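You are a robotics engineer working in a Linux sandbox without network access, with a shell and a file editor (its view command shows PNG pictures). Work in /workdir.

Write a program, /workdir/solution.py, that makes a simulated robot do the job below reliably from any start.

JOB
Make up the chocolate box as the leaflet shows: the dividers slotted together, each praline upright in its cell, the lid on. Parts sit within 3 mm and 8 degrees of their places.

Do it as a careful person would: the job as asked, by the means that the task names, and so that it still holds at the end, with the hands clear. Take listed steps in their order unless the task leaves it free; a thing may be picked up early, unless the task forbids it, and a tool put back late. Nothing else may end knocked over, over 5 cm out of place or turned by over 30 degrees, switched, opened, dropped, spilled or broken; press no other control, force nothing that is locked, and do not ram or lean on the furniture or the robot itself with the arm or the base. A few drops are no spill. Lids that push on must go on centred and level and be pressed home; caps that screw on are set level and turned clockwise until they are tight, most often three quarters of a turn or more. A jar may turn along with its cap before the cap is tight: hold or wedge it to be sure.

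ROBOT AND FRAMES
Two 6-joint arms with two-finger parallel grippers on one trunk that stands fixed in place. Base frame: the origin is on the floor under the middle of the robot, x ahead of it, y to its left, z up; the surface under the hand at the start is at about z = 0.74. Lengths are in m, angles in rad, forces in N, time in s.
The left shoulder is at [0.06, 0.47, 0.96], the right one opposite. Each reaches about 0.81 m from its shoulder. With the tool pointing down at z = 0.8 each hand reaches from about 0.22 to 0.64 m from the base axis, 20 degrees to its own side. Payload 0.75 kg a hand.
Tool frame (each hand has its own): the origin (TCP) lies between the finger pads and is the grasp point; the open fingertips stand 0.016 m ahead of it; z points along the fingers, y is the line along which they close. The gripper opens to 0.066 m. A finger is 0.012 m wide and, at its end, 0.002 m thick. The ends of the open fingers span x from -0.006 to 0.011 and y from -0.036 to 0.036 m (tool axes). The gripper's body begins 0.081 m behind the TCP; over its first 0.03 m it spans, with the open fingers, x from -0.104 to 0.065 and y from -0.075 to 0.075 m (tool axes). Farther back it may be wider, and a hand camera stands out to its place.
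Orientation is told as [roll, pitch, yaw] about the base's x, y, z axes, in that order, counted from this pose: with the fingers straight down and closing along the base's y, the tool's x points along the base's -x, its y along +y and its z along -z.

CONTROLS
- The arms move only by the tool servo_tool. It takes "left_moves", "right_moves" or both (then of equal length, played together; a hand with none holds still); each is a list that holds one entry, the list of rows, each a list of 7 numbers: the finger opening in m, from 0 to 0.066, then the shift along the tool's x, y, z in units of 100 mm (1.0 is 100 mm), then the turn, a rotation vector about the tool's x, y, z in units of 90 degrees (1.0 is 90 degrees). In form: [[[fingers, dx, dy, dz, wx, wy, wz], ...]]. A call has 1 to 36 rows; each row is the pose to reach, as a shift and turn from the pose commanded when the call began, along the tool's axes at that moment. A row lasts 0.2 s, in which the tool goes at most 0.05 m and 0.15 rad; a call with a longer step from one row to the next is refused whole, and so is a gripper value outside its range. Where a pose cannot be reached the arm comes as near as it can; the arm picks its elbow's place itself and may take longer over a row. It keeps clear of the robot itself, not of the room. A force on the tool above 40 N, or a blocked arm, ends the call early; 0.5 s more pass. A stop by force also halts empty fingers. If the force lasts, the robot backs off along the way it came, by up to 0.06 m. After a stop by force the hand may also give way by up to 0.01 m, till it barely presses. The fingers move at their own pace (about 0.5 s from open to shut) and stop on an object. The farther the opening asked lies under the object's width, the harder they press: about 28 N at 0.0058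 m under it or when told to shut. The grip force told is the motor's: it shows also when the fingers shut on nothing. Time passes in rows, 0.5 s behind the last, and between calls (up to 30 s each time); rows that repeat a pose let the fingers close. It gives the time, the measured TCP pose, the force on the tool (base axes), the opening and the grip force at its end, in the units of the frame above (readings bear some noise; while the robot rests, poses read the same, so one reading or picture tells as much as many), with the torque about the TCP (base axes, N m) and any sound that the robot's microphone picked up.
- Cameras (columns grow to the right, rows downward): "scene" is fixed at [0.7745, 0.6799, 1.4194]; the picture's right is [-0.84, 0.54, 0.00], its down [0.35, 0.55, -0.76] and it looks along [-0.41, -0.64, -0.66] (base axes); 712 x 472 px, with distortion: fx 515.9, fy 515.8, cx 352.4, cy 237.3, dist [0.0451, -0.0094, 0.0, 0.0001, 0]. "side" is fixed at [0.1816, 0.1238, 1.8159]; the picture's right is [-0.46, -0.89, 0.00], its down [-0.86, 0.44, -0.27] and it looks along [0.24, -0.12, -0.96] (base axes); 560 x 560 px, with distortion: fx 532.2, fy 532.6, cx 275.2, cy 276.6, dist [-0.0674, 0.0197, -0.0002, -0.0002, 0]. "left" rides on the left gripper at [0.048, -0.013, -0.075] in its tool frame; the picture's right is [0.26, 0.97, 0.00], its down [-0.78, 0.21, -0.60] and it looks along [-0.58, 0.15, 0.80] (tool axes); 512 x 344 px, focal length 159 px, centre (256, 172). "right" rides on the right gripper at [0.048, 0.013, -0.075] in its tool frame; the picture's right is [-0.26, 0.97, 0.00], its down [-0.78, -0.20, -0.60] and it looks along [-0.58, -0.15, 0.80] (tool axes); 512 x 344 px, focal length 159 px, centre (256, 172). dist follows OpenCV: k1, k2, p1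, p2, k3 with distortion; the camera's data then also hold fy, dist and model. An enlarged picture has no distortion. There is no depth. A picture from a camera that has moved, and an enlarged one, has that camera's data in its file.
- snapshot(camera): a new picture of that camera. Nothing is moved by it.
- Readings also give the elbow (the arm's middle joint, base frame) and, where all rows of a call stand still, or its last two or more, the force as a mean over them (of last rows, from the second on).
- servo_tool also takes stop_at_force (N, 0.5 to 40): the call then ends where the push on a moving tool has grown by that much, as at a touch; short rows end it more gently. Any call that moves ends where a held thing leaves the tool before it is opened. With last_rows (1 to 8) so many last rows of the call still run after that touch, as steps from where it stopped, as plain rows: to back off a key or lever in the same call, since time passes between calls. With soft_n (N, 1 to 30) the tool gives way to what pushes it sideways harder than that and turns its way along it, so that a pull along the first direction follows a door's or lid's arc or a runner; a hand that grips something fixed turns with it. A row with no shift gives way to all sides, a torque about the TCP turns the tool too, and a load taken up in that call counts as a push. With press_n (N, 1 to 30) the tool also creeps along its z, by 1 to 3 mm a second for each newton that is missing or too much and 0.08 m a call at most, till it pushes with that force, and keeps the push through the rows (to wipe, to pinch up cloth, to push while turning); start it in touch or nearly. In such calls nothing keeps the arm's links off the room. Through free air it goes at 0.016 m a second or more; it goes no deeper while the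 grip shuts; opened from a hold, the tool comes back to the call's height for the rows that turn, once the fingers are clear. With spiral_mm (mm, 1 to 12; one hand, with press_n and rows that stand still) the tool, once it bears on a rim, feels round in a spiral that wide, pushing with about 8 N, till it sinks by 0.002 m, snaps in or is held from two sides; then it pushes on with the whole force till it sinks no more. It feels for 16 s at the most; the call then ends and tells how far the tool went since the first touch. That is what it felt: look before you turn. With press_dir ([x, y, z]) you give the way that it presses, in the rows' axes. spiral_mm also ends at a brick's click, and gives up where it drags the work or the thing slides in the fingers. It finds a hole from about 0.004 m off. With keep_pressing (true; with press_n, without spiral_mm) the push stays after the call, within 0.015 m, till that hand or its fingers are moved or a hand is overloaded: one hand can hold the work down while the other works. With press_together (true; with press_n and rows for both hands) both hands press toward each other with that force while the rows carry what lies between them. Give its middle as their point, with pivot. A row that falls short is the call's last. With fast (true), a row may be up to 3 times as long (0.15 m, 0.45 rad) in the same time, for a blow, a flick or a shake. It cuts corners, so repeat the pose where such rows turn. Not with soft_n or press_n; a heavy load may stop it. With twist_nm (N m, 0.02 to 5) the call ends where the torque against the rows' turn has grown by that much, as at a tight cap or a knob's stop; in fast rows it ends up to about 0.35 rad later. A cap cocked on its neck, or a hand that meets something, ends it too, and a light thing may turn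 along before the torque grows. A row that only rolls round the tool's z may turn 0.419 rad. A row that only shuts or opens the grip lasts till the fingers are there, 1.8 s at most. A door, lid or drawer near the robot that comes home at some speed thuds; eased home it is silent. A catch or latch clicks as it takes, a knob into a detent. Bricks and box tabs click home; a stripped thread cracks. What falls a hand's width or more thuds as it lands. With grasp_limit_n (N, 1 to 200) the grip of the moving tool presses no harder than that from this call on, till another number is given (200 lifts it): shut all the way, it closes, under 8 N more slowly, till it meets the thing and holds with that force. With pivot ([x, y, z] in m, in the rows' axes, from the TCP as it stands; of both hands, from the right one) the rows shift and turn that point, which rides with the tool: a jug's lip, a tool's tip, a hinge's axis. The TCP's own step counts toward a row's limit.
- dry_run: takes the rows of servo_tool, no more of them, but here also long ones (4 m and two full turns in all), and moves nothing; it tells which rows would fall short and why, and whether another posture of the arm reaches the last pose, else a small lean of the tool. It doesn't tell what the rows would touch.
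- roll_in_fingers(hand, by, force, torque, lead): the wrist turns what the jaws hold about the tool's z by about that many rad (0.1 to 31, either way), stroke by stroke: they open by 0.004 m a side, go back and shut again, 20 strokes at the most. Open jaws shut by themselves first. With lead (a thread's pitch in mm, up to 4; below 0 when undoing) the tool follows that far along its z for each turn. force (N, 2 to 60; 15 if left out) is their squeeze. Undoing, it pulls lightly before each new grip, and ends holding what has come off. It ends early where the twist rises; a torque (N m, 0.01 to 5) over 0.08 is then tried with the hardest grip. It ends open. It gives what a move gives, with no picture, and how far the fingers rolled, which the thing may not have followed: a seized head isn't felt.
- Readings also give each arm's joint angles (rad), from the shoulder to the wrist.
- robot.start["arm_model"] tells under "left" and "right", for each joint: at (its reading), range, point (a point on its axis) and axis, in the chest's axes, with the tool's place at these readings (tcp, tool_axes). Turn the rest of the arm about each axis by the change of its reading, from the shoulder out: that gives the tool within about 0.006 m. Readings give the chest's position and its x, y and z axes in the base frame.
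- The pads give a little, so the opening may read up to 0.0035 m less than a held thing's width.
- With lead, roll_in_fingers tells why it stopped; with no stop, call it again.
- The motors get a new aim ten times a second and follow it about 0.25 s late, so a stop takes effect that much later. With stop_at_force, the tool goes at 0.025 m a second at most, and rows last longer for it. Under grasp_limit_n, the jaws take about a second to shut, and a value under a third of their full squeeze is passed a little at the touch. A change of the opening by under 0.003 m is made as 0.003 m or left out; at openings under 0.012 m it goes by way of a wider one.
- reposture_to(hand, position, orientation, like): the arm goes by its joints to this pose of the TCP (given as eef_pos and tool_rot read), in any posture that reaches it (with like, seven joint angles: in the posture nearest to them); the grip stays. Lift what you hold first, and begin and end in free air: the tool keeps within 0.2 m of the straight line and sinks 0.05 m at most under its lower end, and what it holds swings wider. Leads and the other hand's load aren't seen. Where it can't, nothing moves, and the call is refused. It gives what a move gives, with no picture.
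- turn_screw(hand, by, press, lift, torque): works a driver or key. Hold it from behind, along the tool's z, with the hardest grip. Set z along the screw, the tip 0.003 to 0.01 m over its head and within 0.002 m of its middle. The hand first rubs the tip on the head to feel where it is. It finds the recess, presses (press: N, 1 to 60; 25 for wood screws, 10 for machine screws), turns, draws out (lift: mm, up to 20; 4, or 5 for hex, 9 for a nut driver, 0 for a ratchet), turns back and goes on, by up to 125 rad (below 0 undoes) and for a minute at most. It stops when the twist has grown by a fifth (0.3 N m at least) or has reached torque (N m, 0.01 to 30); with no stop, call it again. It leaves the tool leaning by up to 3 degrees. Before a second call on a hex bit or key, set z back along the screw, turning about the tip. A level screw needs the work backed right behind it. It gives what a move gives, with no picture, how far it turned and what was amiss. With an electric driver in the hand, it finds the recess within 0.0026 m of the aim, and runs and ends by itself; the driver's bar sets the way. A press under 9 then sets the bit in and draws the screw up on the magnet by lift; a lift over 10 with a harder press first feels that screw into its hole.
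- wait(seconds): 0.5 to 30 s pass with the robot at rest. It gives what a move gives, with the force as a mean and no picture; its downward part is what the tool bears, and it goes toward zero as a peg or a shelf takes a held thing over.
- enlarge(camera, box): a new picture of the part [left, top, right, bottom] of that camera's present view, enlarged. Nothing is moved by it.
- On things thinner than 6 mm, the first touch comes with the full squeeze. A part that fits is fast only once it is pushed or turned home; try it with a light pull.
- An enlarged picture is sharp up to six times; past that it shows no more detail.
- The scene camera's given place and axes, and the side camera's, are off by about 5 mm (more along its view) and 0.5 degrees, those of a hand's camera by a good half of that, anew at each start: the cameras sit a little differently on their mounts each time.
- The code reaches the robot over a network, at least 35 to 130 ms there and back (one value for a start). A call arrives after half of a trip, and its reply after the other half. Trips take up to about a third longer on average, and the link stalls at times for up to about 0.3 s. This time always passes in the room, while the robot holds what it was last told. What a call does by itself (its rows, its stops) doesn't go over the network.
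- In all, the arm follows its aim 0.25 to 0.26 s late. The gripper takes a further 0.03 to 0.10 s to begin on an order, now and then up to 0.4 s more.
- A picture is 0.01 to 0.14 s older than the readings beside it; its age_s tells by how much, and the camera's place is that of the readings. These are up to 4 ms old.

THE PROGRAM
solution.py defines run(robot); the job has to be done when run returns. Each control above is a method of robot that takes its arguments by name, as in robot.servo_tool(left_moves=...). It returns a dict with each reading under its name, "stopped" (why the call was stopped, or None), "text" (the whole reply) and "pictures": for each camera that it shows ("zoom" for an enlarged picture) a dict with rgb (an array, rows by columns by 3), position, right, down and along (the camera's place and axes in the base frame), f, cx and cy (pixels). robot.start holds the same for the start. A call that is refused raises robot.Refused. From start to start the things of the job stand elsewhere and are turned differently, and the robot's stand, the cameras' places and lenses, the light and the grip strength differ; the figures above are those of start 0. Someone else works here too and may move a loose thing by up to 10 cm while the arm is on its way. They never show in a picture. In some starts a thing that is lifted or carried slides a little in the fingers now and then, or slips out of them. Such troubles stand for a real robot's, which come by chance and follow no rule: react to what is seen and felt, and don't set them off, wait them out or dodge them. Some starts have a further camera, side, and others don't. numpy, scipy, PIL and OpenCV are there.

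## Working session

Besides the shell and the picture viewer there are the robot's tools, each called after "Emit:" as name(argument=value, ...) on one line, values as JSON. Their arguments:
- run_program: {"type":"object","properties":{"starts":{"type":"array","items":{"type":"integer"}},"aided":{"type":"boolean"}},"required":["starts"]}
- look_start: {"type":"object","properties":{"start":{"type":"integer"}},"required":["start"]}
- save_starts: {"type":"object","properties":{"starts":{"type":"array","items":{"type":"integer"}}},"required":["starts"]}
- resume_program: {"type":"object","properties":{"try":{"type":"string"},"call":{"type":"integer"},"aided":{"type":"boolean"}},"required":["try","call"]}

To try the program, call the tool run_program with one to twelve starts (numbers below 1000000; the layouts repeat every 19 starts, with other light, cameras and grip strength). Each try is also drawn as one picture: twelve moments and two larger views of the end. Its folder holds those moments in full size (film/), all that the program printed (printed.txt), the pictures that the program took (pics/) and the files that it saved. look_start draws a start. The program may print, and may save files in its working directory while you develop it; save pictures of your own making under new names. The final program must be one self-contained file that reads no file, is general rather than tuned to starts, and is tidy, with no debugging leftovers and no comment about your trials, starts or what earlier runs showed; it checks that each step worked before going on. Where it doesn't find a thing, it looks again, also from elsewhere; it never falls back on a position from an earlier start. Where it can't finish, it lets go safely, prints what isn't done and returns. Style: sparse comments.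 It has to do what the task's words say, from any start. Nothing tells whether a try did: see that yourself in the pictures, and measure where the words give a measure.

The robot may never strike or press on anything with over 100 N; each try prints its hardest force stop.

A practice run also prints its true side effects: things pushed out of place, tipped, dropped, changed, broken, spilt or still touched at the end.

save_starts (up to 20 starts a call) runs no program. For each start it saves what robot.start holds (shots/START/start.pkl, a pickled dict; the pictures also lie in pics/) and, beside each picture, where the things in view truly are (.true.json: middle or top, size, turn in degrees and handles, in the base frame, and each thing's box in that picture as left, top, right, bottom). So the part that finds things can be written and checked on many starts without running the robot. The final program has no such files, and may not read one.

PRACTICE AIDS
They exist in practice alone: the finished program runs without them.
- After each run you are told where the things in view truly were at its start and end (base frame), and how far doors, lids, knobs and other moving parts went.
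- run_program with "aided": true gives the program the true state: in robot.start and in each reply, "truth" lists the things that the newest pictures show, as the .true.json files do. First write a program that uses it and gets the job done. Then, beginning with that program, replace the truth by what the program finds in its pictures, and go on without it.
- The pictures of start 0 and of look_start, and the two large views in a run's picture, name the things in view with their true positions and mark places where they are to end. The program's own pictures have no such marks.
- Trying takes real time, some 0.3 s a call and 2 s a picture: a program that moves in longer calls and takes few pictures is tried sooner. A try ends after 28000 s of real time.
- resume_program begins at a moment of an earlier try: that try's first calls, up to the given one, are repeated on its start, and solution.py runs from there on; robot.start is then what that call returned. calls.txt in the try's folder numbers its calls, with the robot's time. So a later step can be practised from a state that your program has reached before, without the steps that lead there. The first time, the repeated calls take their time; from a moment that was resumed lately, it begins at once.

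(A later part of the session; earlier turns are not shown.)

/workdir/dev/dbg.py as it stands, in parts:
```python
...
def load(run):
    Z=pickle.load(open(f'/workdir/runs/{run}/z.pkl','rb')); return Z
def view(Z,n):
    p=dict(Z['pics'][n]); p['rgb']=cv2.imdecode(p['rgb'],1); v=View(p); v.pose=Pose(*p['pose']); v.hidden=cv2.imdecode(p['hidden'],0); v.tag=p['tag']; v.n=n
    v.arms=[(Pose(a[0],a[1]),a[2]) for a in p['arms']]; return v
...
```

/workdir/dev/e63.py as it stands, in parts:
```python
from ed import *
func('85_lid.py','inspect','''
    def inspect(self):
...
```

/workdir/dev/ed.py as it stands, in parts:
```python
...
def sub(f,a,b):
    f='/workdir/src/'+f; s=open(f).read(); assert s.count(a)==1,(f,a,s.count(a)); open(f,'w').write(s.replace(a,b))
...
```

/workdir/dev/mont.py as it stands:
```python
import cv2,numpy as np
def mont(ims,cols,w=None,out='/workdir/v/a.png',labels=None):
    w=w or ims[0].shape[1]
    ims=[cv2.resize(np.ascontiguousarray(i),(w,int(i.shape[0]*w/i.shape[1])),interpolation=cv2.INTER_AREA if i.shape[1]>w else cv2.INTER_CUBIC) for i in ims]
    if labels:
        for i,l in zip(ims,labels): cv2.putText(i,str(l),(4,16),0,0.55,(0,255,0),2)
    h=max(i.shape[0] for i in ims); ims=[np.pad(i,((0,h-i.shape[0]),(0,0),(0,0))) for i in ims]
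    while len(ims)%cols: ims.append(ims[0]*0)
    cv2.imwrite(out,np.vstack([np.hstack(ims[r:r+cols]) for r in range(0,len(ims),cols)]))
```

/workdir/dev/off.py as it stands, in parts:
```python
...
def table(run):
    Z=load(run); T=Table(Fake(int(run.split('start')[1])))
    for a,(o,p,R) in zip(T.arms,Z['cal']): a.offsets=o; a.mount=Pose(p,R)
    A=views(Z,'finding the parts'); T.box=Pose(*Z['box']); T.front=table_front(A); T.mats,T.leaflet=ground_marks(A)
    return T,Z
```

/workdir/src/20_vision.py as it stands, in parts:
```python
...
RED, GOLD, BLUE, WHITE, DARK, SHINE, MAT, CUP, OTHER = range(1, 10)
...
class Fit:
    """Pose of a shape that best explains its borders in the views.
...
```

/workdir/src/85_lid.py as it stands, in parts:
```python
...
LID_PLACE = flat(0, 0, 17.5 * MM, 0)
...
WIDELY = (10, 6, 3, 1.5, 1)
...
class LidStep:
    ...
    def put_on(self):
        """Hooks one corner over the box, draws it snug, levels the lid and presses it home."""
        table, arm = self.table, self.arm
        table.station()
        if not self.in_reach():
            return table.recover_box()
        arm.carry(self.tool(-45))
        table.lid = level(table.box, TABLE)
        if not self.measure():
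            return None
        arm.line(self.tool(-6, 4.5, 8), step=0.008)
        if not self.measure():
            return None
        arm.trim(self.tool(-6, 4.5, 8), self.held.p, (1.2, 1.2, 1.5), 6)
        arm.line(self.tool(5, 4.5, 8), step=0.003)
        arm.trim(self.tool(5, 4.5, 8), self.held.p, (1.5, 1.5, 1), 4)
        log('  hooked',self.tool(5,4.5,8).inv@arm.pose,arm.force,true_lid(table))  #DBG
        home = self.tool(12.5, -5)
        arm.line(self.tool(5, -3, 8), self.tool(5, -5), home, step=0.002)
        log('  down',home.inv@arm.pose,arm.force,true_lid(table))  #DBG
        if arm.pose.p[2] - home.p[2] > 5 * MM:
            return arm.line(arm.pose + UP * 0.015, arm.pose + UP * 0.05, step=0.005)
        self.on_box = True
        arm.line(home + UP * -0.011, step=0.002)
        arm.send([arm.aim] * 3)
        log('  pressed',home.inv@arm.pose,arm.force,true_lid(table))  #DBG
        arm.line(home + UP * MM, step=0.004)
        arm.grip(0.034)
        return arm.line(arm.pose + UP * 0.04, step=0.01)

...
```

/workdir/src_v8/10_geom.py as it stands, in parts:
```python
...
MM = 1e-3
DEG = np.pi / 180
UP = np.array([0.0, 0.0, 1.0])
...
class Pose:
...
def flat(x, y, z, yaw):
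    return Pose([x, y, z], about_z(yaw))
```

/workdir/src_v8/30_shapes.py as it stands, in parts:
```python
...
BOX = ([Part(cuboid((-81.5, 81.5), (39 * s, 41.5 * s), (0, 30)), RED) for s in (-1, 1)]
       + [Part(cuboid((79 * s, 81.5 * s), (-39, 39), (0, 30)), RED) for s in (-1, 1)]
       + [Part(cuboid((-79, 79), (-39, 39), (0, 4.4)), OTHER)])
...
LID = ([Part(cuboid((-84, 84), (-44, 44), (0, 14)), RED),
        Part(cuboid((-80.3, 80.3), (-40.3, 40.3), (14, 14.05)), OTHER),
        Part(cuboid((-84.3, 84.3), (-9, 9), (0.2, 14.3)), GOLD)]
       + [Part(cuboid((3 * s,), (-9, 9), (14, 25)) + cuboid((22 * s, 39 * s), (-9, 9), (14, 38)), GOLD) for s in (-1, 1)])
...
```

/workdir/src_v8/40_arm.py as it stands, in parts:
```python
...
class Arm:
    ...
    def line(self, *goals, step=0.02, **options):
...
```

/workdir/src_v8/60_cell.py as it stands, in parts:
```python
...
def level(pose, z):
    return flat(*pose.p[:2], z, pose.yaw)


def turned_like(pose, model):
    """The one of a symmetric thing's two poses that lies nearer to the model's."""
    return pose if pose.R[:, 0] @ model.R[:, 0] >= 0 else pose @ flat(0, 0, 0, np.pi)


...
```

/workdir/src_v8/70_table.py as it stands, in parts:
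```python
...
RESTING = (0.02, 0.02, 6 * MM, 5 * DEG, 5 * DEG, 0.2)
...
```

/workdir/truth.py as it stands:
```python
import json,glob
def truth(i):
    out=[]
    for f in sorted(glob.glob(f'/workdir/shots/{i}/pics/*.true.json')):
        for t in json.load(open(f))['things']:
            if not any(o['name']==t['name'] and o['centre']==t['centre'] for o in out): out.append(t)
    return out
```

```bash
cd /workdir && cat src/80_pralines.py src/90_run.py
```

```text
# ---------------------------------------------------------------- pralines

# As the leaflet shows it: the box's x runs to the right, and the far row comes first.
FILLING = [(colour, Pose([0.04 * k - 0.06, y, FLOOR + CUP_HEIGHT]))
           for y, row in ((0.02, (RED, GOLD, BLUE, WHITE)), (-0.02, (BLUE, WHITE, GOLD, RED))) for k, colour in enumerate(row)]
GENTLE = 4
PACKING_DEPTH, TURNING_DEPTH = -1 * MM, 4 * MM
YAWS = np.arange(0, 360, 7.5) * DEG
UPRIGHT = 14 * DEG
IN_CELL = (4 * MM, 4 * MM, 0.3 * MM, 0.01, 0.01, 1e-3)


def around(centre, R, depth):
    """Tool pose whose fingertips reach depth past the centre."""
    return Pose(centre - R @ (PAD - [0, 0, depth]), R)


def cell_clearance(place, points):
    """How far the lowest of these points (box axes) stays above what surrounds a cell; the short dividers turn at a touch."""
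    inside = (np.abs(points[:, :2] - place.p[:2]) < np.array([16.5, 18]) * MM).all(1)
    over_wall = (np.abs(points[:, :2]) > np.array([78, 38]) * MM).any(1)
    return (points[:, 2] - np.where(over_wall, RIM, np.where(inside, FLOOR, FLOOR + DIVIDER_HEIGHT))).min()


class PralineWork:
    """Finds the pralines, stands fallen ones up and sets them in their cells."""

    def __init__(self, table):
        self.table, self.arm = table, table.right
        self.loose, self.held, self.errand, self.lost_at, self.delivered = [], None, None, None, False
        self.grips = 0

    def choose_hand(self, point):
        """The right hand, unless the point is a stretch for it and nearer to the left one."""
        to_left, to_right = (norm((point - arm.chain.shoulder)[:2]) for arm in self.table.arms)
        self.arm, other = self.table.arms if to_right > max(to_left, 0.68) else self.table.arms[::-1]
        self.table.park(other)
        return self.arm

    # ------------------------------------------------------------ looking

    def examine(self, point):
        table, arm = self.table, self.choose_hand(point)
        table.chart()
        poses = [table.viewpoint(arm, point, 0.17, side, slant) for side, slant in ((0, 0), (0.8, 0.4), (-0.8, 0.4), (0.4, 0.4), (-0.4, 0.4), (0, 0.5))]
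        poses = [pose for pose in poses if pose and table.clearance(pose, WIDE) > 0.02]

        def worth(pair):
            a, b = ((pose @ arm.mount).p - point for pose in pair)
            return min(norm(a / norm(a) - b / norm(b)), 0.6) - 1.5 * (norm(a) + norm(b))

        arm.opening = WIDE
        views = [table.zoom(arm, [point], 0.03) for pose in max(combinations(poses, 2), key=worth, default=poses) if table.visit(arm, pose)]
        if not views:
            log('no view of',point*1e3)  #DBG
            return None
        sweet = Praline(views, point)
        log('examine',[v.n for v in views],(point*1e3).round(),sweet.colour,sweet.pose.p*1e3,round(sweet.pose.tilt/DEG),round(sweet.quality,2),round(sweet.fit.share,2)); [keep(v,[(PRALINE[sweet.colour],sweet.pose)],[sweet.fit]) for v in views]  #DBG
        return sweet if sweet.real and abs(sweet.pose.p[2] - TABLE - 0.014) < 0.012 else None

    def note(self, sweet):
        if sweet and all(norm(sweet.pose.p - other.pose.p) > 0.015 for other in self.loose):
            self.loose.append(sweet)
        self.table.sweets = [each.pose.p for each in self.loose]

    def forget(self, sweet):
        self.loose = [each for each in self.loose if each is not sweet]
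        self.note(None)

    def collect(self, points, tried):
        """Examines these places until all pralines are known; tells whether they are."""
        missing = 8 - sum(shape in PRALINE.values() for shape, _ in self.table.packed)
        for point in points:
            known = [(sweet.pose.p, 0.018) for sweet in self.loose] + [(other, 0.01) for other in tried]
            if len(self.loose) < missing and all(norm((point - other)[:2]) > near for other, near in known):
                tried.append(point)
                self.note(self.examine(point))
        return len(self.loose) >= missing

    def search(self, near=None):
        table, tried = self.table, []
        near = np.r_[table.right.chain.shoulder[:2] + [0.38, 0.25] if near is None else near[:2], TABLE]
        arm = self.choose_hand(near)
        arm.opening, self.lost_at = WIDE, None
        for views in table.searches(arm, near):
            table.box = table.box_in(views) or table.box
            if self.collect(table.sweets_in(views), tried):
                return True
            self.choose_hand(near)
        return False

    def take_stock(self):
        if not self.collect(list(self.table.sweets), []):
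            self.search()

    # ------------------------------------------------------------ taking

    def holds(self):
        return self.arm.opening == 0 and 0.018 < self.arm.gap < 0.031

    def close_on(self, pose, tool):
        arm = self.arm
        arm.opening = 0.038
        arm.line(tool + UP * 0.02, tool + UP * 0.012, step=0.008)
        arm.line(tool, step=0.006)
        arm.trim(tool, PAD, (1.2, 1.2, 0.9), 12)
        self.held = Pose(arm.pose.inv @ pose.p * [1, 0, 1], arm.pose.R.T @ pose.R)
        arm.grip(0, grasp_limit_n=GENTLE)
        self.grips += 1
        log('  gripped',round(arm.gap*1e3,1),self.held.p*1e3,arm.reply[arm.side+'_grip_force'])  #DBG
        if not self.holds():
            arm.grip(0.038)
            arm.line(arm.pose + UP * 0.03)

    def take(self, sweet, R, depth, errand):
        """Lifts a praline off the table; errand is what is to be done with it."""
        table, arm, centre = self.table, self.arm, sweet.pose.p
        self.forget(sweet)
        arm.opening, self.lost_at, self.errand = 0.05, centre, errand
        table.travel(arm, around(centre, R, depth) + UP * 0.035)
        view = table.zoom(arm, [centre], 0.028)
        seen = Praline([view], centre, [sweet.colour], [sweet.pose.R[:, 2]], 2 * MM)
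        log('take',sweet.colour,view.n,(seen.pose.p-centre)*1e3,round(seen.pose.tilt/DEG),round(seen.quality,2),round(seen.fit.share,2)); keep(view,[(PRALINE[sweet.colour],seen.pose)],[seen.fit])  #DBG
        if seen.real:
            ray = seen.pose.p - view.pose.p
            centre = seen.pose.p + ray * 0.75 * (centre - seen.pose.p)[2] / ray[2]
            self.close_on(Pose(centre, sweet.pose.R), around(centre, R, depth))
        if self.holds():
            arm.line(arm.pose + UP * 0.012, arm.pose + UP * 0.045, step=0.012)

    def can_work(self, tool):
        return self.table.clearance(tool, 0.04) > 1.5 * MM and self.arm.can(tool, 0.59) and self.arm.can(tool + UP * 0.045, 0.59)

    def awkwardness(self, tool):
        arm = self.arm
        return (max(arm.stretch(tool) - 0.55, 0) / 0.025) ** 2 + 0.3 * wrap(heading(tool.R[:, 1]) - np.pi / 2 - arm.bearing(tool.p)) ** 2

    # ------------------------------------------------------------ standing up

    def stand_up(self, sweet):
        """Takes a praline to a free spot, as near to upright as one turn of the wrist allows."""
        axis, options = sweet.pose.R[:, 2], []
        self.choose_hand(sweet.pose.p)
        for yaw in YAWS:
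            for lean in np.r_[-40:30:10, 30:56:5] * DEG:
                R = pointing_down(yaw, lean)
                cost = 6 * (R[:, 1] @ axis) ** 2 + self.awkwardness(around(sweet.pose.p, R, TURNING_DEPTH)) + lean ** 2
                for end in np.arange(-40, 46, 5) * DEG:
                    left = np.arccos(np.clip((pointing_down(yaw, end) @ R.T @ axis)[2], -1, 1))
                    options.append((cost + 8 * left + end ** 2, yaw, lean, end))
        self.table.chart(sweet.pose.p)
        can_take = cache(lambda yaw, lean: self.can_work(around(sweet.pose.p, pointing_down(yaw, lean), TURNING_DEPTH)))
        spot = cache(self.free_spot)
        for _, yaw, lean, end in sorted(options):
            if can_take(yaw, lean) and spot(end):
                log('stand_up',round(sweet.pose.tilt/DEG),(np.array([yaw,lean,end])/DEG).round(),spot(end)[0]*1e3)  #DBG
                return self.take(sweet, pointing_down(yaw, lean), TURNING_DEPTH, partial(self.set_down, sweet.colour, *spot(end)))
        return self.stand_up(self.in_the_way(sweet))

    def in_the_way(self, sweet):
        """The praline that lies where the leaning hand has to be."""
        to_sweet = sweet.pose.p - self.arm.chain.shoulder
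        hand = sweet.pose.p - about_z(heading(to_sweet)) @ [0.08, 0, 0]
        nearer = [each for each in self.loose if norm(each.pose.p - self.arm.chain.shoulder) < norm(to_sweet) and norm(each.pose.p - hand) < 0.1]
        if not nearer:
            raise Trouble("a praline is out of reach")
        return min(nearer, key=lambda each: norm(each.pose.p - hand))

    def free_spot(self, lean):
        """A point on open ground, and tool axes with this lean that reach it."""
        for point in self.table.open_ground(self.arm):
            tools = [around(point + UP * 0.014, pointing_down(yaw, lean), TURNING_DEPTH) for yaw in YAWS[::2]]
            for tool in sorted(tools, key=self.awkwardness)[:12]:
                if self.can_work(tool):
                    return point, tool.R
        return None

    def set_down(self, colour, point, R):
        arm = self.arm
        lower = -corners(PRALINE[colour], Pose(R=R @ self.held.R))[:, 2].min()
        tool = Pose(point + UP * (lower + 2 * MM) - R @ self.held.p, R)
        arm.carry(tool + UP * 0.05)
        arm.line(tool, step=0.008)
        arm.trim(tool, PAD, (9, 9, 1.5), 4)
        arm.grip(0.04)
        arm.line(arm.pose + UP * 0.04)
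        sweet = self.examine(point + UP * CUP_HEIGHT)
        if sweet and sweet.pose.tilt < 30 * DEG:
            sweet.pose = Pose(sweet.pose.p)
        self.note(sweet)
        self.lost_at, self.grips = None if sweet else point, 0

    # ------------------------------------------------------------ packing

    def lowering(self, place, tool, gap=0.025):
        """The tool raised till its slightly opened fingers clear the cell, and by how much; leaning, it wanders more."""
        spare = 0.5 * MM + 4 * MM * norm(tool.R[:2, 2])
        rise = max(0, spare - cell_clearance(place, (self.table.box.inv @ tool) @ finger_points(max(gap, 0.025) + 0.0035)))
        return tool + UP * rise, rise

    def plan(self, sweet, place):
        """Cost and tool axes for taking and for setting down, with the same lean."""
        table, options = self.table, []
        table.chart(sweet.pose.p)
        for lean in np.arange(0, 41, 5) * DEG:
            ends = [self.lowering(place, around(table.box @ place.p, pointing_down(yaw, lean), PACKING_DEPTH)) for yaw in table.box.yaw + YAWS[::2]]
            ends = sorted([(self.awkwardness(tool) + fall / (4 * MM), tool) for tool, fall in ends], key=lambda each: each[0])
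            starts = sorted([around(sweet.pose.p, pointing_down(yaw, lean), PACKING_DEPTH) for yaw in YAWS[::2]], key=self.awkwardness)
            end = next((each for each in ends[:8] if self.arm.can(each[1], 0.595) and self.arm.can(each[1] + UP * 0.045, 0.595)), None)
            start = next((tool for tool in starts[:14] if self.can_work(tool)), None)
            if start and end:
                options.append((end[0] + 0.5 * self.awkwardness(start) + 5 * lean ** 2, start.R, end[1].R))
        return min(options, key=lambda option: option[0], default=None)

    def pack(self, colour, place):
        self.delivered, self.grips = False, 0
        for _ in range(40):
            try:
                if self.holds():
                    self.errand()
                elif self.delivered:
                    if self.settle(colour, place):
                        return self.table.packed.append((PRALINE[colour], place))
                elif self.lost_at is not None:
                    self.delivered = not self.search(self.lost_at) and self.locate(colour, place) is not None
                else:
                    self.fetch(colour, place)
            except Stopped:
                self.lost_at = self.arm.pose.p
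        raise Trouble("a praline could not be set in its cell")

    def fetch(self, colour, place):
        fitting = [sweet for sweet in self.loose if sweet.colour == colour and sweet.pose.tilt < UPRIGHT]
        tipped = [sweet for sweet in self.loose if sweet.pose.tilt >= UPRIGHT]
        if not fitting and tipped:
            return self.stand_up(min(tipped, key=lambda each: (each.colour != colour, each.pose.tilt)))
        if not fitting:
            self.loose = []
            if not self.search() and all(sweet.colour != colour for sweet in self.loose):
                raise Trouble("a praline is not found")
            return None
        sweet = min(fitting, key=lambda each: norm(each.pose.p - self.table.right.chain.shoulder))
        sweet.pose = Pose(sweet.pose.p)
        self.choose_hand(sweet.pose.p)
        plan = self.plan(sweet, place)
        if plan is None or plan[0] > 12 and norm(sweet.pose.p - self.arm.chain.shoulder) > 0.65:
            return self.stand_up(sweet)
        log('PACK',colour,place.p*1e3,round(plan[0],1),[(np.array([heading(R[:,1])-np.pi/2-self.table.box.yaw,np.arccos(-R[2,2])])/DEG).round() for R in plan[1:]])  #DBG
        return self.take(sweet, plan[1], PACKING_DEPTH + min(self.grips, 3) * MM, partial(self.put, colour, place, plan[2]))

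    def see_box(self, arm, things=()):
        table = self.table
        fit = table.track_box(table.zoom(arm, corners(BOX, table.box)), things)
        if fit.share > 0.5:
            table.box = fit.pose
        return fit.share > 0.5

    def put(self, colour, place, R):
        table, arm = self.table, self.arm
        arm.carry(Pose(table.box @ place.p + UP * 0.045 - R @ self.held.p, R))
        guess = along_axis(arm.pose @ self.held.p, arm.pose.R @ self.held.R[:, 2])
        if not self.see_box(arm, [(PRALINE[colour], guess)]):
            table.chart()
            point = next(table.open_ground(arm))
            self.errand = partial(self.set_down, colour, point, pointing_down(arm.bearing(point), np.arccos(-R[2, 2])))
            self.errand()
            return table.bring_box(arm)
        view = table.zoom(arm, [guess.p], 0.016)
        fit = Fit.best([view], PRALINE[colour], [guess, guess + UP * -0.004], [CUP, colour], (1.5 * MM,) * 3 + (0.06, 0.06, 1e-3), (5, 2.5, 1.5, 1))
        log('  in hand',view.n,round(arm.gap*1e3,1),self.held.p*1e3,arm.pose.inv@fit.pose.p*1e3,round(fit.pose.tilt/DEG),round(fit.share,2)); keep(view,[(PRALINE[colour],fit.pose)],[fit])  #DBG
        if fit.share > 0.4:
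            self.held.p = arm.pose.inv @ fit.pose.p * [1, 0.5, 1]
        return self.release(place, R)

    def release(self, place, R):
        table, arm = self.table, self.arm
        at = self.held.p - [0.4 * MM, 0, 0]
        tool, fall = self.lowering(place, Pose(table.box @ place.p + UP * 1.5 * MM - R @ at, R), arm.gap)
        self.delivered = True
        for attempt in range(3):
            if attempt:
                arm.line(arm.pose + UP * 0.03, step=0.008)
                arm.anchor()
            goal = tool + UP * (0.5 + attempt) * MM
            arm.line(goal + UP * 0.012, step=0.008)
            arm.trim(goal + UP * 0.012, at, (1, 1, 2), 6)
            arm.line(goal, step=0.004)
            if arm.trim(goal, at, (0.6, 0.6, 1), 12):
                break
        log('  release',round(fall*1e3+1.5,1),(table.box.inv@(arm.pose@at)-place.p)*1e3,arm.force)  #DBG
        arm.relax(arm.gap + 0.0032)
        log('  opened',round(arm.gap*1e3,1),(table.box.inv@(arm.pose@at)-place.p)*1e3)  #DBG
        arm.line(arm.pose + UP * 0.02, step=0.007)
        arm.opening = WIDE
        arm.line(arm.pose + UP * 0.03)

    def in_cell(self, views, colour, place):
        box = self.table.box
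        others = [(BOX, box)] + [(shape, box @ at) for shape, at in self.table.packed if norm(at.p - place.p) > MM]
        return Fit(views, PRALINE[colour], box @ place, [CUP, colour], IN_CELL, (6, 3, 1.5, 1), others=others)

    def locate(self, colour, place):
        """Where the praline stands in its cell, or None."""
        table, arm = self.table, self.arm
        for side in (None, 0, 0.7, -0.7):
            if side is not None:
                arm.opening = WIDE
                table.visit(arm, table.viewpoint(arm, table.box @ place.p, 0.16, side))
            if not self.see_box(arm):
                table.find_box(arm)
                continue
            view = table.zoom(arm, [table.box @ place.p], 0.02)
            fit = self.in_cell([view], colour, place)
            log('  LANDED',colour,view.n,(table.box.inv@fit.pose.p-place.p)*1e3,round(fit.share,2),fit.count,true_miss(table,colour,place)); keep(view,[(PRALINE[colour],fit.pose)],[fit])  #DBG
            if fit.share > 0.3:
                return fit.pose
        return None

    def settle(self, colour, place):
        """Tells whether the praline stands in its cell."""
        pose = self.locate(colour, place)
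        self.delivered, self.lost_at = False, None if pose else self.table.box.p
        return pose is not None

    # ------------------------------------------------------------ centring, with the left hand

    def off_centre(self, tolerance):
        """Colours, places and misses of the pralines that stand off the middle of their cells."""
        table = self.table
        views = table.overlook(lambda: [table.viewpoint(table.left, table.box.p + UP * RIM, 0.21, side, ahead=0.25) for side in (0, 0.4, -0.4)])
        fits = [(colour, place, self.in_cell(views, colour, place)) for colour, place in FILLING]
        misses = [(colour, place, (table.box.inv @ fit.pose.p - place.p) * [1, 1, 0]) for colour, place, fit in fits if fit.share > 0.25]
        for c,p,f in fits: log(' CELL',c,views[0].n,views[1].n,p.p[:2]*1e3,(table.box.inv@f.pose.p-p.p)*1e3,round(f.share,2),f.count,true_miss(table,c,p)); [keep(v,[(PRALINE[c],f.pose)],[f]) for v in views]  #DBG
        return [each for each in misses if norm(each[2]) > tolerance]

    def nudge(self, colour, place, miss):
        """Takes the dome loosely between the fingertips, as low as the cell allows, and closes them over the middle."""
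        table, arm = self.table, self.table.left
        radii, heights = np.array(DOMES[colour]).T * MM
        yaw = round(heading(miss) / (45 * DEG)) * 45 * DEG
        for height in np.arange(4 * MM, heights[-1] - 2 * MM, 0.3 * MM):
            gap = 2 * np.interp(height, heights, radii) + 2.6 * MM
            ways = [around(place.p + UP * height, pointing_down(yaw + side * 90 * DEG), 0) for side in (-1, 1)]
            if min(cell_clearance(place, (tool + shift) @ finger_points(gap)) for tool in ways for shift in (0, 0.7 * miss)) > -MM:
                break
        tool = max(ways, key=lambda way: (arm.can(table.box @ way, 0.6), (table.box @ way).R[:, 0] @ (arm.chain.shoulder - table.box.p)))
        arm.opening = gap
        table.travel(arm, table.box @ (tool + 0.7 * miss) + UP * 0.03)
        if not self.see_box(arm):
            return
        for shift, tries in ((0.7 * miss + UP * 0.012, 12), (0.7 * miss, 3), (0, 8)):
            arm.line(table.box @ (tool + shift), step=0.004)
            arm.trim(table.box @ (tool + shift), PAD, (0.6, 0.6, 0.8), tries)
            log('  nudge at',(table.box.inv@(arm.pose@PAD)-place.p)*1e3,(arm.pose@PAD-table.box@(tool+shift)@PAD)*1e3,round(arm.gap*1e3,1),arm.force)  #DBG
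        arm.relax(gap - 5 * MM, grasp_limit_n=GENTLE)
        grabbed=arm.gap,arm.reply['left_grip_force']  #DBG
        arm.relax(max(gap, arm.gap + 0.0032))
        log('  NUDGE',colour,place.p[:2]*1e3,miss*1e3,round(yaw/DEG),round(height*1e3,1),round(gap*1e3,1),round(grabbed[0]*1e3,1),grabbed[1],(table.box.inv@(arm.pose@PAD)-place.p)*1e3,round(arm.gap*1e3,1),arm.reply['left_grip_force'])  #DBG
        arm.line(arm.pose + UP * 0.015, arm.pose + UP * 0.04, step=0.007)

# ---------------------------------------------------------------- the job

def steps(table):
    sweets, shorts = PralineWork(table), [DividerStep(table, SHORT, place) for place in SHORT_PLACES]

    def set_out():
        table.park(table.right)
        table.spot = table.work_spot()
        table.bring_box(table.left)
        table.box = turned_like(table.box, flat(0, 0, 0, -np.pi / 2))
        table.park(table.left)
        table.station()

    def pralines():
        for colour, place in FILLING:
            if all(norm(place.p - other.p) > MM for _, other in table.packed):
                sweets.pack(colour, place)

    def squaring():
        table.station()
        for tolerance in np.linspace(2.3, 3.2, 6) * MM:
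            for short in shorts:
                short.straighten()
            misses = sweets.off_centre(tolerance)
            if not misses:
                return
            for miss in misses:
                with suppress(Stopped):
                    sweets.nudge(*miss)
        raise Trouble("a praline could not be centred")

    return [("finding the box", table.calibrate), ("finding the parts", table.take_stock), ("finding the pralines", sweets.take_stock),
            ("bringing the box within reach", set_out), ("the long divider", DividerStep(table, LONG, LONG_PLACE).run),
            *[(f"short divider {k + 1}", short.run) for k, short in enumerate(shorts)],
            ("the pralines", pralines), ("checking the filling", squaring), ("the lid", LidStep(table).run)]


def persist(step):
    for _ in range(2):
        try:
            return step()
        except Stopped:
            continue
    return step()


def run(robot):
    table = Table(robot)
    left_to_do = steps(table)
    try:
        while left_to_do:
            table.tag=left_to_do[0][0]; log('STEP',table.tag,table.left.reply['t'])  #DBG
            persist(left_to_do[0][1])
            left_to_do.pop(0)
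        print("The chocolate box is made up.")
    except (Trouble, robot.Refused) as trouble:
        import traceback; log(traceback.format_exc())  #DBG
        print(f"Stopped: {trouble}. Not done: {', '.join(name for name, _ in left_to_do)}.")
    except Exception: import traceback; log(traceback.format_exc()); print(traceback.format_exc()[-300:])  #DBG
    for arm in table.arms:
        try:
            persist(partial(table.let_go, arm))
        except (Trouble, robot.Refused) as trouble:
            print(f"The {arm.side} hand is not clear: {trouble}.")
    dump(table)  #DBG
```

```bash
cd /workdir && grep -n -A40 "STEP the lid" runs/040_start158/log.txt | cut -c1-260; cat dev/dbg.py; cat dev/st.sh; cat dev/hdr.py
```

```text
367:STEP the lid 791.5
368-close left 185 <[398.4  86.6 739. ] [  0.1  -0.  -30. ]> 0.93 330
369-  watch 186 <[398.6  86.8 740.4] [ -0.   -0.  -30.1]> 0.92 312
370-close left 188 <[388.2 385.1 747.4] [-0.2  0.1 91.3]> 0.91 399
371-print [87, 0]
372-close left 189 <[388.2 385.3 747.5] [-0.3  0.1 91.4]> 0.91 244
373-     trim 0 True [0.2 0.2 0.1 0.2] [0.2 0.2 0.1] [0.2 0.2 0.1]
374-lid gripped 0.018 28.8 <[-0.1 -0.2 31.9] [  -0.3 -179.9   -0.1]> 0 [ 15.33  20.35 123.4    0.5   32.07 107.45]
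375-close left 190 <[400.5  85.6 814.9] [ -0.6  -0.2 -30.1]> 0.92 153
376-  watch 191 <[398.7  86.7 740.9] [  0.4   0.  -29.9]> 0.86 225
377-  held <[-2.   0.2 31.5] [  0.  179.8   0.8]>
378-close left 192 <[397.1  94.  784.1] [ -6.   -1.5 -29.6]> 0.93 155
379-  watch 193 <[398.8  86.7 740.9] [  0.3  -0.1 -30. ]> 0.94 197
380-  held <[-1.5  0.4 31.4] [ -0.  179.8   1. ]>
381-     trim 0 True [ 0.7 -0.8 -1.2 -0.3] [ 0.7 -0.8 -1.2] [ 0.7 -0.8 -1.2]
382-     trim 0 True [ 1.  -1.2  0.3 -0.3] [ 1.  -1.2  0.3] [ 1.  -1.2  0.3]
383-  hooked <[0.5 1.5 0.1] [-0.   0.  -0.3]> [-8.7  9.8  3.3] []
384-  down <[-0.8  0.8 -1.2] [ 0.1 -0.2  0.1]> [ 3.8 -3.7  6.7] []
385-  pressed <[-2.7  0.3 -0.5] [ 0.3 -0.7 -0. ]> [-4.4  5.5 18.9] []
386-close left 194 <[391.8  84.2 759.9] [  2.7  -0.7 -29.8]> 0.77 255
387-LID <[-4.7 -5.3  3.5] [ 2.8 -0.   0.1]> 0.77 []
388-close left 196 <[402.6  76.6 758. ] [ -0.1  -0.2 150.2]> 0.91 327
389-print [0, 88]
390-close left 197 <[402.7  76.9 757.3] [  0.2   0.  -29.7]> 0.9 239
391-     trim 0 True [-0.7  0.8  0.  -0.1] [-0.7  0.8  0. ] [-0.7  0.8  0. ]
392-lid gripped 0.018 29.3 <[ 0.4  0.9 32. ] [ -0.2 179.9   0.3]> 0 [50.06 45.76 71.7  -0.01 58.82 21.78]
393-close left 198 <[398.7  86.5 814.1] [ -0.1  -0.2 -30. ]> 0.92 151
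394-  watch 199 <[401.6  77.6 740.6] [  0.2  -0.1 -29.8]> 0.83 228
395-  held <[ 0.3  0.5 30.9] [ -0.3 179.6   0.6]>
396-close left 200 <[399.8  83.8 782.2] [ -5.8  -1.3 -29.6]> 0.92 151
397-  watch 201 <[401.6  77.4 740.8] [  0.3  -0.1 -29.8]> 0.94 192
398-  held <[-0.   0.5 31.2] [ -0.2 179.7   0.5]>
399-     trim 0 True [ 0.1 -0.   0.7 -0. ] [ 0.1 -0.   0.7] [ 0.1 -0.   0.7]
400-     trim 0 True [-0.  -0.1 -0.8 -0.2] [-0.  -0.1 -0.8] [-0.  -0.1 -0.8]
401-  hooked <[-0.1 -0.  -0.8] [-0.1  0.  -0.2]> [ 1.5 -2.3  4.5] []
402-  down <[-0.4  0.3 -0.9] [ 0.1 -0.2  0. ]> [ 2.6 -2.4  3.8] []
403-  pressed <[-1.2 -0.2  0.3] [ 0.1 -0.5  0. ]> [-7.4  9.2 17.8] []
404-close left 202 <[404.7  69.9 757.6] [  0.2  -0.3 -29.7]> 0.88 243
405-LID <[ 6.4 -4.7  1.1] [ 0.3 -0.2  0. ]> 0.88 []
import sys,glob,pickle,time,json
sys.path[:0]=['/workdir','/workdir/dev']
GM=[];LAG=[];TRIM=[];PICS=[]
def log(*a): print(*a)
for _f in sorted(glob.glob('/workdir/src/*.py')): exec(compile(open(_f).read(),_f,'exec'))
from mont import mont
from truth import truth
np.set_printoptions(suppress=True,linewidth=200,precision=2)
Pose.__repr__=lambda s:'<%s %s>'%((s.p*1e3).round(1),np.degrees(turn_of(s.R)).round(1))
def draw(view,items=(),fits=(),k=2,hidden=True):
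    im=view.rgb.astype(np.uint8)[...,::-1].copy()
    if hidden: im[view.hidden>0,0]=np.minimum(im[view.hidden>0,0].astype(int)+60,255)
    im=cv2.resize(im,None,fx=k,fy=k,interpolation=cv2.INTER_CUBIC)
    pt=lambda a:tuple(np.round(((a+.5)*k-.5)*16).astype(int))
    for f in fits:
        for v,P,e,n in getattr(f,'marks',[]):
            if v is view:
                for a in e: cv2.circle(im,pt(a),20,(255,0,0),-1,cv2.LINE_AA,4)
    for shape,pose in items:
        for st in set(p.stuff for p in shape):
            for a in contour(view,shape,pose,st,0.0012,[i for i in items if i[1] is not pose])[1]: cv2.circle(im,pt(a),10,(0,255,0),-1,cv2.LINE_AA,4)
    return im
def start(i): return pickle.load(open(f'/workdir/shots/{i}/start.pkl','rb'))
def load(run):
    Z=pickle.load(open(f'/workdir/runs/{run}/z.pkl','rb')); return Z
def view(Z,n):
    p=dict(Z['pics'][n]); p['rgb']=cv2.imdecode(p['rgb'],1); v=View(p); v.pose=Pose(*p['pose']); v.hidden=cv2.imdecode(p['hidden'],0); v.tag=p['tag']; v.n=n
    v.arms=[(Pose(a[0],a[1]),a[2]) for a in p['arms']]; return v
def views(Z,tag): return [view(Z,n) for n,p in enumerate(Z['pics']) if p['tag'][0]==tag]

def keep(*a): pass
def shown(Z,n,k=1):
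    v=view(Z,n); im=draw(v,k=k,hidden=False); pt=lambda a:tuple(np.round(((a+.5)*k-.5)*16).astype(int))
    for d in Z['pics'][n].get('drawn',[]):
        v.pose=Pose(*d['pose'])
        for name,p,R in d['items']:
            if name:
                S=globals()[name[0]]
                for st in set(q.stuff for q in S):
                    for a in contour(v,S,Pose(p,R),st,0.002)[1]: cv2.circle(im,pt(a),10,(0,255,0),-1,cv2.LINE_AA,4)
        for e in d['marks']:
            for a in e: cv2.circle(im,pt(a),14,(255,0,0),-1,cv2.LINE_AA,4)
    return im
def show(run,ns,cols=4,w=None,k=1,raw=False):
    Z=load(run); mont([draw(view(Z,n),k=k,hidden=False) if raw else shown(Z,n,k) for n in ns],cols,w=w,labels=ns)
for d in /workdir/runs/$1_*; do echo $(basename $d) $(grep -c NUDGE $d/log.txt) nudges $(grep -c STOP $d/log.txt) stops $(grep -c stand_up $d/log.txt) standups $(grep -c PACK $d/log.txt) packs $(grep -c CHECK $d/log.txt) checks $(grep -c 'lid gripped' $d/log.txt) lid $(grep -c carry $d/log.txt) carry $(grep -c pinched $d/log.txt) pinched $(grep -c squared $d/log.txt) squared; done
for d in /workdir/runs/$1_*; do awk -v d=$(basename $d) '/^STEP/{s=$0} /^STOP/{print d, "|", substr(s,6,16), "|", $0}' $d/log.txt; done | sed 's/; the commanded pose is now the measured one//' | cut -c1-190
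import pickle,time
np.set_printoptions(suppress=True,linewidth=200,precision=2)
GM=[];LAG=[];TRIM=[];PICS=[];LOG=[]
Pose.__repr__=lambda s:'<%s %s>'%((s.p*1e3).round(1),np.degrees(turn_of(s.R)).round(1))
def log(*a):
    LOG.append(' '.join(str(round(x,3)) if isinstance(x,float) else str(x) for x in a))
    try: open('log.txt','a').write(LOG[-1]+'\n')
    except Exception: pass
def _name(s):
    s=list(s)
    return [k for k,v in globals().items() if k.isupper() and (isinstance(v,list) or hasattr(v,'parts')) and k not in('PICS','LOG') and len(list(v))>1 and list(v)[0] is s[0]][:1]
def keep(view,items=(),fits=()):
    PICS[view.n].setdefault('drawn',[]).append(dict(pose=(view.pose.p,view.pose.R),items=[(_name(s),p.p,p.R) for s,p in items],marks=[e for f in fits for v,P,e,n in getattr(f,'marks',[]) if v is view]))
def dump(c,**kw):
    pickle.dump(dict(pics=PICS,lag=LAG,log=LOG,cal=[(a.offsets,a.mount.p,a.mount.R) for a in c.arms],box=c.box and (c.box.p,c.box.R),**kw),open('z.pkl','wb'))
def _truth(table):
    try: return table.robot.snapshot(camera='scene').get('truth') if 'truth' in table.robot.start else None
    except Exception: return None
def true_miss(table,colour,place):
    T=_truth(table)
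    if not T: return ''
    b=[t for t in T if t['name']=='chocolate box']
    if not b: return 'nobox'
    B=turned_like(flat(*b[0]['centre'][:2],TABLE,b[0]['yaw']*DEG),table.box); B=flat(*B.p,B.yaw+np.clip(wrap(table.box.yaw-B.yaw),-.4*DEG,.4*DEG))
    P=[(B.inv@np.array(t['centre'])-place.p,t['tilt']) for t in T if 'praline' in t['name']]
    p=min(P,key=lambda p:norm(p[0][:2]),default=None)
    S=[round(wrap(t['yaw']-b[0]['yaw']-90,180)) for t in T if 'short' in t['name'] and norm(np.array(t['centre'])-b[0]['centre'])<.06]
    return 'TRUE',p and ((p[0][:2]*1e3).round(1).tolist(),p[1]),S
def true_lid(table):
    return [(t['centre'],t['yaw'],t['tilt']) for t in _truth(table) or [] if t['name'] in('chocolate box','chocolate box lid')]
```

```bash
cd /workdir/dev && cat > t_lid.py <<'EOF'
from dbg import *
Z=load('040_start158')
v=view(Z,194)
box=flat(.3987,.0866,.739,-30*DEG)
for sh in ((0,0),(5,-5),(5,5),(-5,5),(-5,-5)):
    b=box@Pose([sh[0]*MM,sh[1]*MM,0])
    f=Fit([v],LID,b@LID_PLACE,[RED],RESTING,WIDELY,others=[(BOX,b)])
    print(sh,b.p*1e3,f.pose,f.share,f.count)
EOF
PYTHONPATH=. python3 t_lid.py; grep -h "^LID" ../runs/040_*/log.txt ../runs/037_*/log.txt
```

```text
LID <[5.8 5.5 0.9] [-0.   0.3  0.3]> 0.89 []
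LID <[ 7.9 -4.8  0.7] [-0.2 -0.   0.3]> 0.89 []
LID <[3.6 5.6 0.6] [-0.1 -0.2 -0.1]> 0.9 []
LID <[6.4 1.2 1. ] [-0.1  0.2 -0.1]> 0.93 []
LID <[ 5.  -5.3  0.6] [ 0.2 -0.   0.3]> 0.88 []
LID <[5.6 2.9 0.9] [-0.2  0.1 -0. ]> 0.93 []
LID <[5.5 5.1 0.8] [-0.1 -0.1 -0.1]> 0.91 []
LID <[4.5 4.8 0.8] [-0. -0. -0.]> 0.89 []
LID <[4.1 4.9 0.8] [-0.1 -0.1  0.1]> 0.88 []
LID <[-4.7 -5.3  3.5] [ 2.8 -0.   0.1]> 0.77 []
LID <[ 6.4 -4.7  1.1] [ 0.3 -0.2  0. ]> 0.88 []
LID <[ 5.9 -5.4  1. ] [-0.4  0.   0.5]> 0.87 []
LID <[6.1 2.3 1.3] [-0.3 -0.2 -0.2]> 0.88 []
LID <[0.  0.  1.1] [ 0.2 -0.2  0. ]> 0.89 0.0 []
LID <[0.  0.  0.9] [ 0.1  0.1 -0. ]> 0.86 0.0 []
LID <[0.  0.  1.2] [-0.   0.2  0. ]> 0.92 0.0 []
LID <[0.  0.  1.1] [ 0.4 -0.   0. ]> 0.9 0.0 []
LID <[0.  0.  1.5] [-0.1  0.1  0. ]> 0.89 0.0 []
LID <[0.  0.  0.6] [-0.2 -0.1 -0. ]> 0.87 0.0 []
LID <[0. 0. 1.] [ 0.5 -0.1  0. ]> 0.9 0.0 []
LID <[0.  0.  1.4] [ 0.4 -0.1  0. ]> 0.92 0.0 []
LID <[0.  0.  1.1] [ 0.3  0.2 -0. ]> 0.86 0.0 []
LID <[0.  0.  1.1] [ 0.1  0.1 -0. ]> 0.91 0.0 []
LID <[0.  0.  0.5] [ 0.5  0.  -0. ]> 0.9 0.0 []
LID <[0.  0.  0.9] [-0.3 -0.1 -0. ]> 0.88 0.0 []Traceback (most recent call last):
  File "/workdir/dev/t_lid.py", line 1, in <module>
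    from dbg import *
  File "/workdir/dev/dbg.py", line 5, in <module>
    for _f in sorted(glob.glob('/workdir/src/*.py')): exec(compile(open(_f).read(),_f,'exec'))
                                                      ~~~~^^^^^^^^^^^^^^^^^^^^^^^^^^^^^^^^^^^^
  File "/workdir/src/10_geom.py", line 8, in <module>
    import cv2
ModuleNotFoundError: No module named 'cv2'
```

```bash
cd /workdir/dev && echo $PYTHONPATH; python3 t_lid.py
```

```text
(0, 0) [398.7  86.6 739. ] <[391.8  84.4 760.6] [  3.4  -0.9 -29.8]> 0.7583081570996979 251
(5, -5) [400.53  79.77 739.  ] <[401.5  77.7 757.5] [  0.1  -0.3 -29.7]> 0.828996282527881 223
(5, 5) [405.53  88.43 739.  ] <[393.3  83.5 760.4] [  3.4  -0.9 -29.8]> 0.7638888888888888 275
(-5, 5) [396.87  93.43 739.  ] <[387.8  86.4 759.8] [  2.5  -0.7 -29.8]> 0.7438271604938271 241
(-5, -5) [391.87  84.77 739.  ] <[388.4  85.9 759.4] [  2.   -0.6 -29.8]> 0.7329376854599406 247
```

```bash
cd /workdir/dev && cat > e_lid.py <<'EOF'
from ed import *
sub('85_lid.py','''        self.on_box = True
        arm.line(home + UP * -0.011, step=0.002)
''','''        self.on_box, table.box = True, turned_like(level(home @ self.held, table.box.p[2]), table.box)
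        arm.line(home + UP * -0.011, step=0.002)
''')
EOF
cat ed.py; python3 e_lid.py; grep -n "self.on_box, table.box" ../src/85_lid.py; ls; ls ../shots | tr '\n' ' '; cat mont.py; cat chk.py
```

```text
import re
def sub(f,a,b):
    f='/workdir/src/'+f; s=open(f).read(); assert s.count(a)==1,(f,a,s.count(a)); open(f,'w').write(s.replace(a,b))
def func(f,name,new):
    """replace a whole function or method"""
    f='/workdir/src/'+f; L=open(f).read().split('\n')
    i=[k for k,l in enumerate(L) if re.match(r'\s*def '+name+r'\(',l) and len(l)-len(l.lstrip())<=4]; assert len(i)==1,(name,i); i=i[0]
    ind=len(L[i])-len(L[i].lstrip()); j=i+1
    while j<len(L) and (not L[j].strip() or len(L[j])-len(L[j].lstrip())>ind): j+=1
    while not L[j-1].strip(): j-=1
    if new is None: L[i:j+(1 if ind else 2)]=[]
    else: L[i:j]=new.strip('\n').split('\n')
    open(f,'w').write('\n'.join(L))
153:        self.on_box, table.box = True, turned_like(level(home @ self.held, table.box.p[2]), table.box)
b.py
b1.py
b2.py
b3.py
b4.py
b5.py
b6.py
b7.py
b8.py
base0.py
cal.pkl
chk.py
dbg.py
e1.py
e2.py
e30.py
e31.py
e32.py
e33.py
e34.py
e35.py
e36.py
e37.py
e60.py
e61.py
e62.py
e63.py
e_lid.py
ed.py
hdr.py
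kin0.py
l1.py
l2.py
l3.py
lg.sh
m0.py
mont.py
n1.py
n2.py
n3.py
off.py
p1.py
p2.py
p3.py
p4.py
p5.py
p6.py
p7.py
p8.py
r027.txt
r035.txt
r037.txt
r040.txt
see.py
st.py
st.sh
st2.py
st3.py
sw11.pkl
sw15.pkl
t1.py
t2.py
t3.py
t4.py
t41.py
t5.py
t6.py
t7.py
t8.py
t_lid.py
t_n.py
tb.py
u1.py
u2.py
u3.py
u4.py
u5.py
u6.py
u7.py
v1.py
v2.py
vis0.py
w1.py
w2.py
w3.py
x1.py
x10.py
x11.py
x12.py
x13.py
x2.py
x20.py
x21.py
x3.py
x4.py
x5.py
x6.py
x7.py
x8.py
x9.py
0 1 10 11 12 13 14 15 16 17 18 2 3 4 5 6 7 8 9 import cv2,numpy as np
def mont(ims,cols,w=None,out='/workdir/v/a.png',labels=None):
    w=w or ims[0].shape[1]
    ims=[cv2.resize(np.ascontiguousarray(i),(w,int(i.shape[0]*w/i.shape[1])),interpolation=cv2.INTER_AREA if i.shape[1]>w else cv2.INTER_CUBIC) for i in ims]
    if labels:
        for i,l in zip(ims,labels): cv2.putText(i,str(l),(4,16),0,0.55,(0,255,0),2)
    h=max(i.shape[0] for i in ims); ims=[np.pad(i,((0,h-i.shape[0]),(0,0),(0,0))) for i in ims]
    while len(ims)%cols: ims.append(ims[0]*0)
    cv2.imwrite(out,np.vstack([np.hstack(ims[r:r+cols]) for r in range(0,len(ims),cols)]))
# usage: chk.py file ; lines: start | box x y yaw | 8 pralines x y (order red gold blue white blue white gold red)
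import sys,re,glob,numpy as np
np.set_printoptions(precision=1,suppress=True,linewidth=200)
C='RGBWBWGR'; ALL=[]
for l in open(sys.argv[1]):
    v=[float(x) for x in l.replace('|',' ').split()]
    if not v: continue
    s,bx,by,yaw=v[:4]; P=np.array(v[4:]).reshape(-1,2); a=np.radians(yaw)
    if np.sin(a)<0: a+=np.pi
    R=np.array([[np.cos(a),-np.sin(a)],[np.sin(a),np.cos(a)]]); L=(P-[bx,by])@R
    cells=np.array([(60-40*k,side*20) for side in (-1,1) for k in range(4)])
    idx=[np.linalg.norm(L-c,axis=1).argmin() for c in cells]; E=L[idx]-cells
    ok=''.join(C[i] for i in idx)=='RGBWBWGR'
    rot=(E[:,1]*cells[:,0]-E[:,0]*cells[:,1]).sum()/(cells**2).sum(); rot=np.clip(rot,-.0087,.0087); E2=E-rot*np.c_[-cells[:,1],cells[:,0]]
    print(int(s),'order',ok,'r',np.linalg.norm(E2,axis=1),'mean(base)',E2.mean(0)@R.T,'sd',E2.std(0))
    ALL.append(E2@R.T)
A=np.array(ALL); print('base: mean',A.mean((0,1)),'sd',A.std((0,1)).round(2).tolist(),'within-run sd',(A-A.mean(1,keepdims=True)).std((0,1)).round(2).tolist(),'run-mean sd',A.mean(1).std(0).round(2).tolist())
```

```bash
cd /workdir && grep -l "Trouble" runs/0[23]*_*/log.txt runs/040_*/log.txt | while read f; do echo $f $(grep "^Trouble\|Trouble:" $f | tail -1); done; ls runs | sed 's/_start.*//' | uniq -c | tr '\n' ' '; df -h /workdir | tail -1
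```

```text
runs/020_start19/log.txt <run_path>.Trouble: a praline could not be set in its cell
runs/020_start41/log.txt <run_path>.Trouble: a divider is not found
runs/020_start43/log.txt <run_path>.Trouble: a divider could not be set
runs/020_start48/log.txt <run_path>.Trouble: a praline is not found
runs/020_start50/log.txt <run_path>.Trouble: a praline cannot be set right
runs/022_start45/log.txt <run_path>.Trouble: a praline is not found
runs/022_start46/log.txt <run_path>.Trouble: a praline is out of reach
runs/022_start53/log.txt <run_path>.Trouble: the box is not found
runs/024_start45/log.txt <run_path>.Trouble: a praline is out of reach
runs/024_start53/log.txt <run_path>.Trouble: a divider has fallen
runs/024_start61/log.txt <run_path>.Trouble: a divider has fallen
runs/024_start68/log.txt <run_path>.Trouble: a divider could not be set
runs/025_start83/log.txt <run_path>.Trouble: a praline is not found
runs/026_start47/log.txt <run_path>.Trouble: a divider could not be set
runs/031_start112/log.txt <run_path>.Trouble: a place is out of reach
runs/035_start125/log.txt <run_path>.Trouble: a praline is out of reach
runs/036_start121/log.txt <run_path>.Trouble: a praline is out of reach
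runs/036_start129/log.txt <run_path>.Trouble: a praline is out of reach
      1 002       1 003       2 004       1 005       1 006       3 007       4 008       8 009       4 010       2 011       1 012       2 013       2 014       6 015       6 016       1 017       3 018       3 019       6 020       2 021      12 022       1 023      12 024      12 025       6 026      12 027       8 028       3 029       8 030       6 031       6 032       8 033       8 034      12 035       6 036      12 037       1 038       6 039      12 040 /dev/vda        252G   21G   61G  26% /
```

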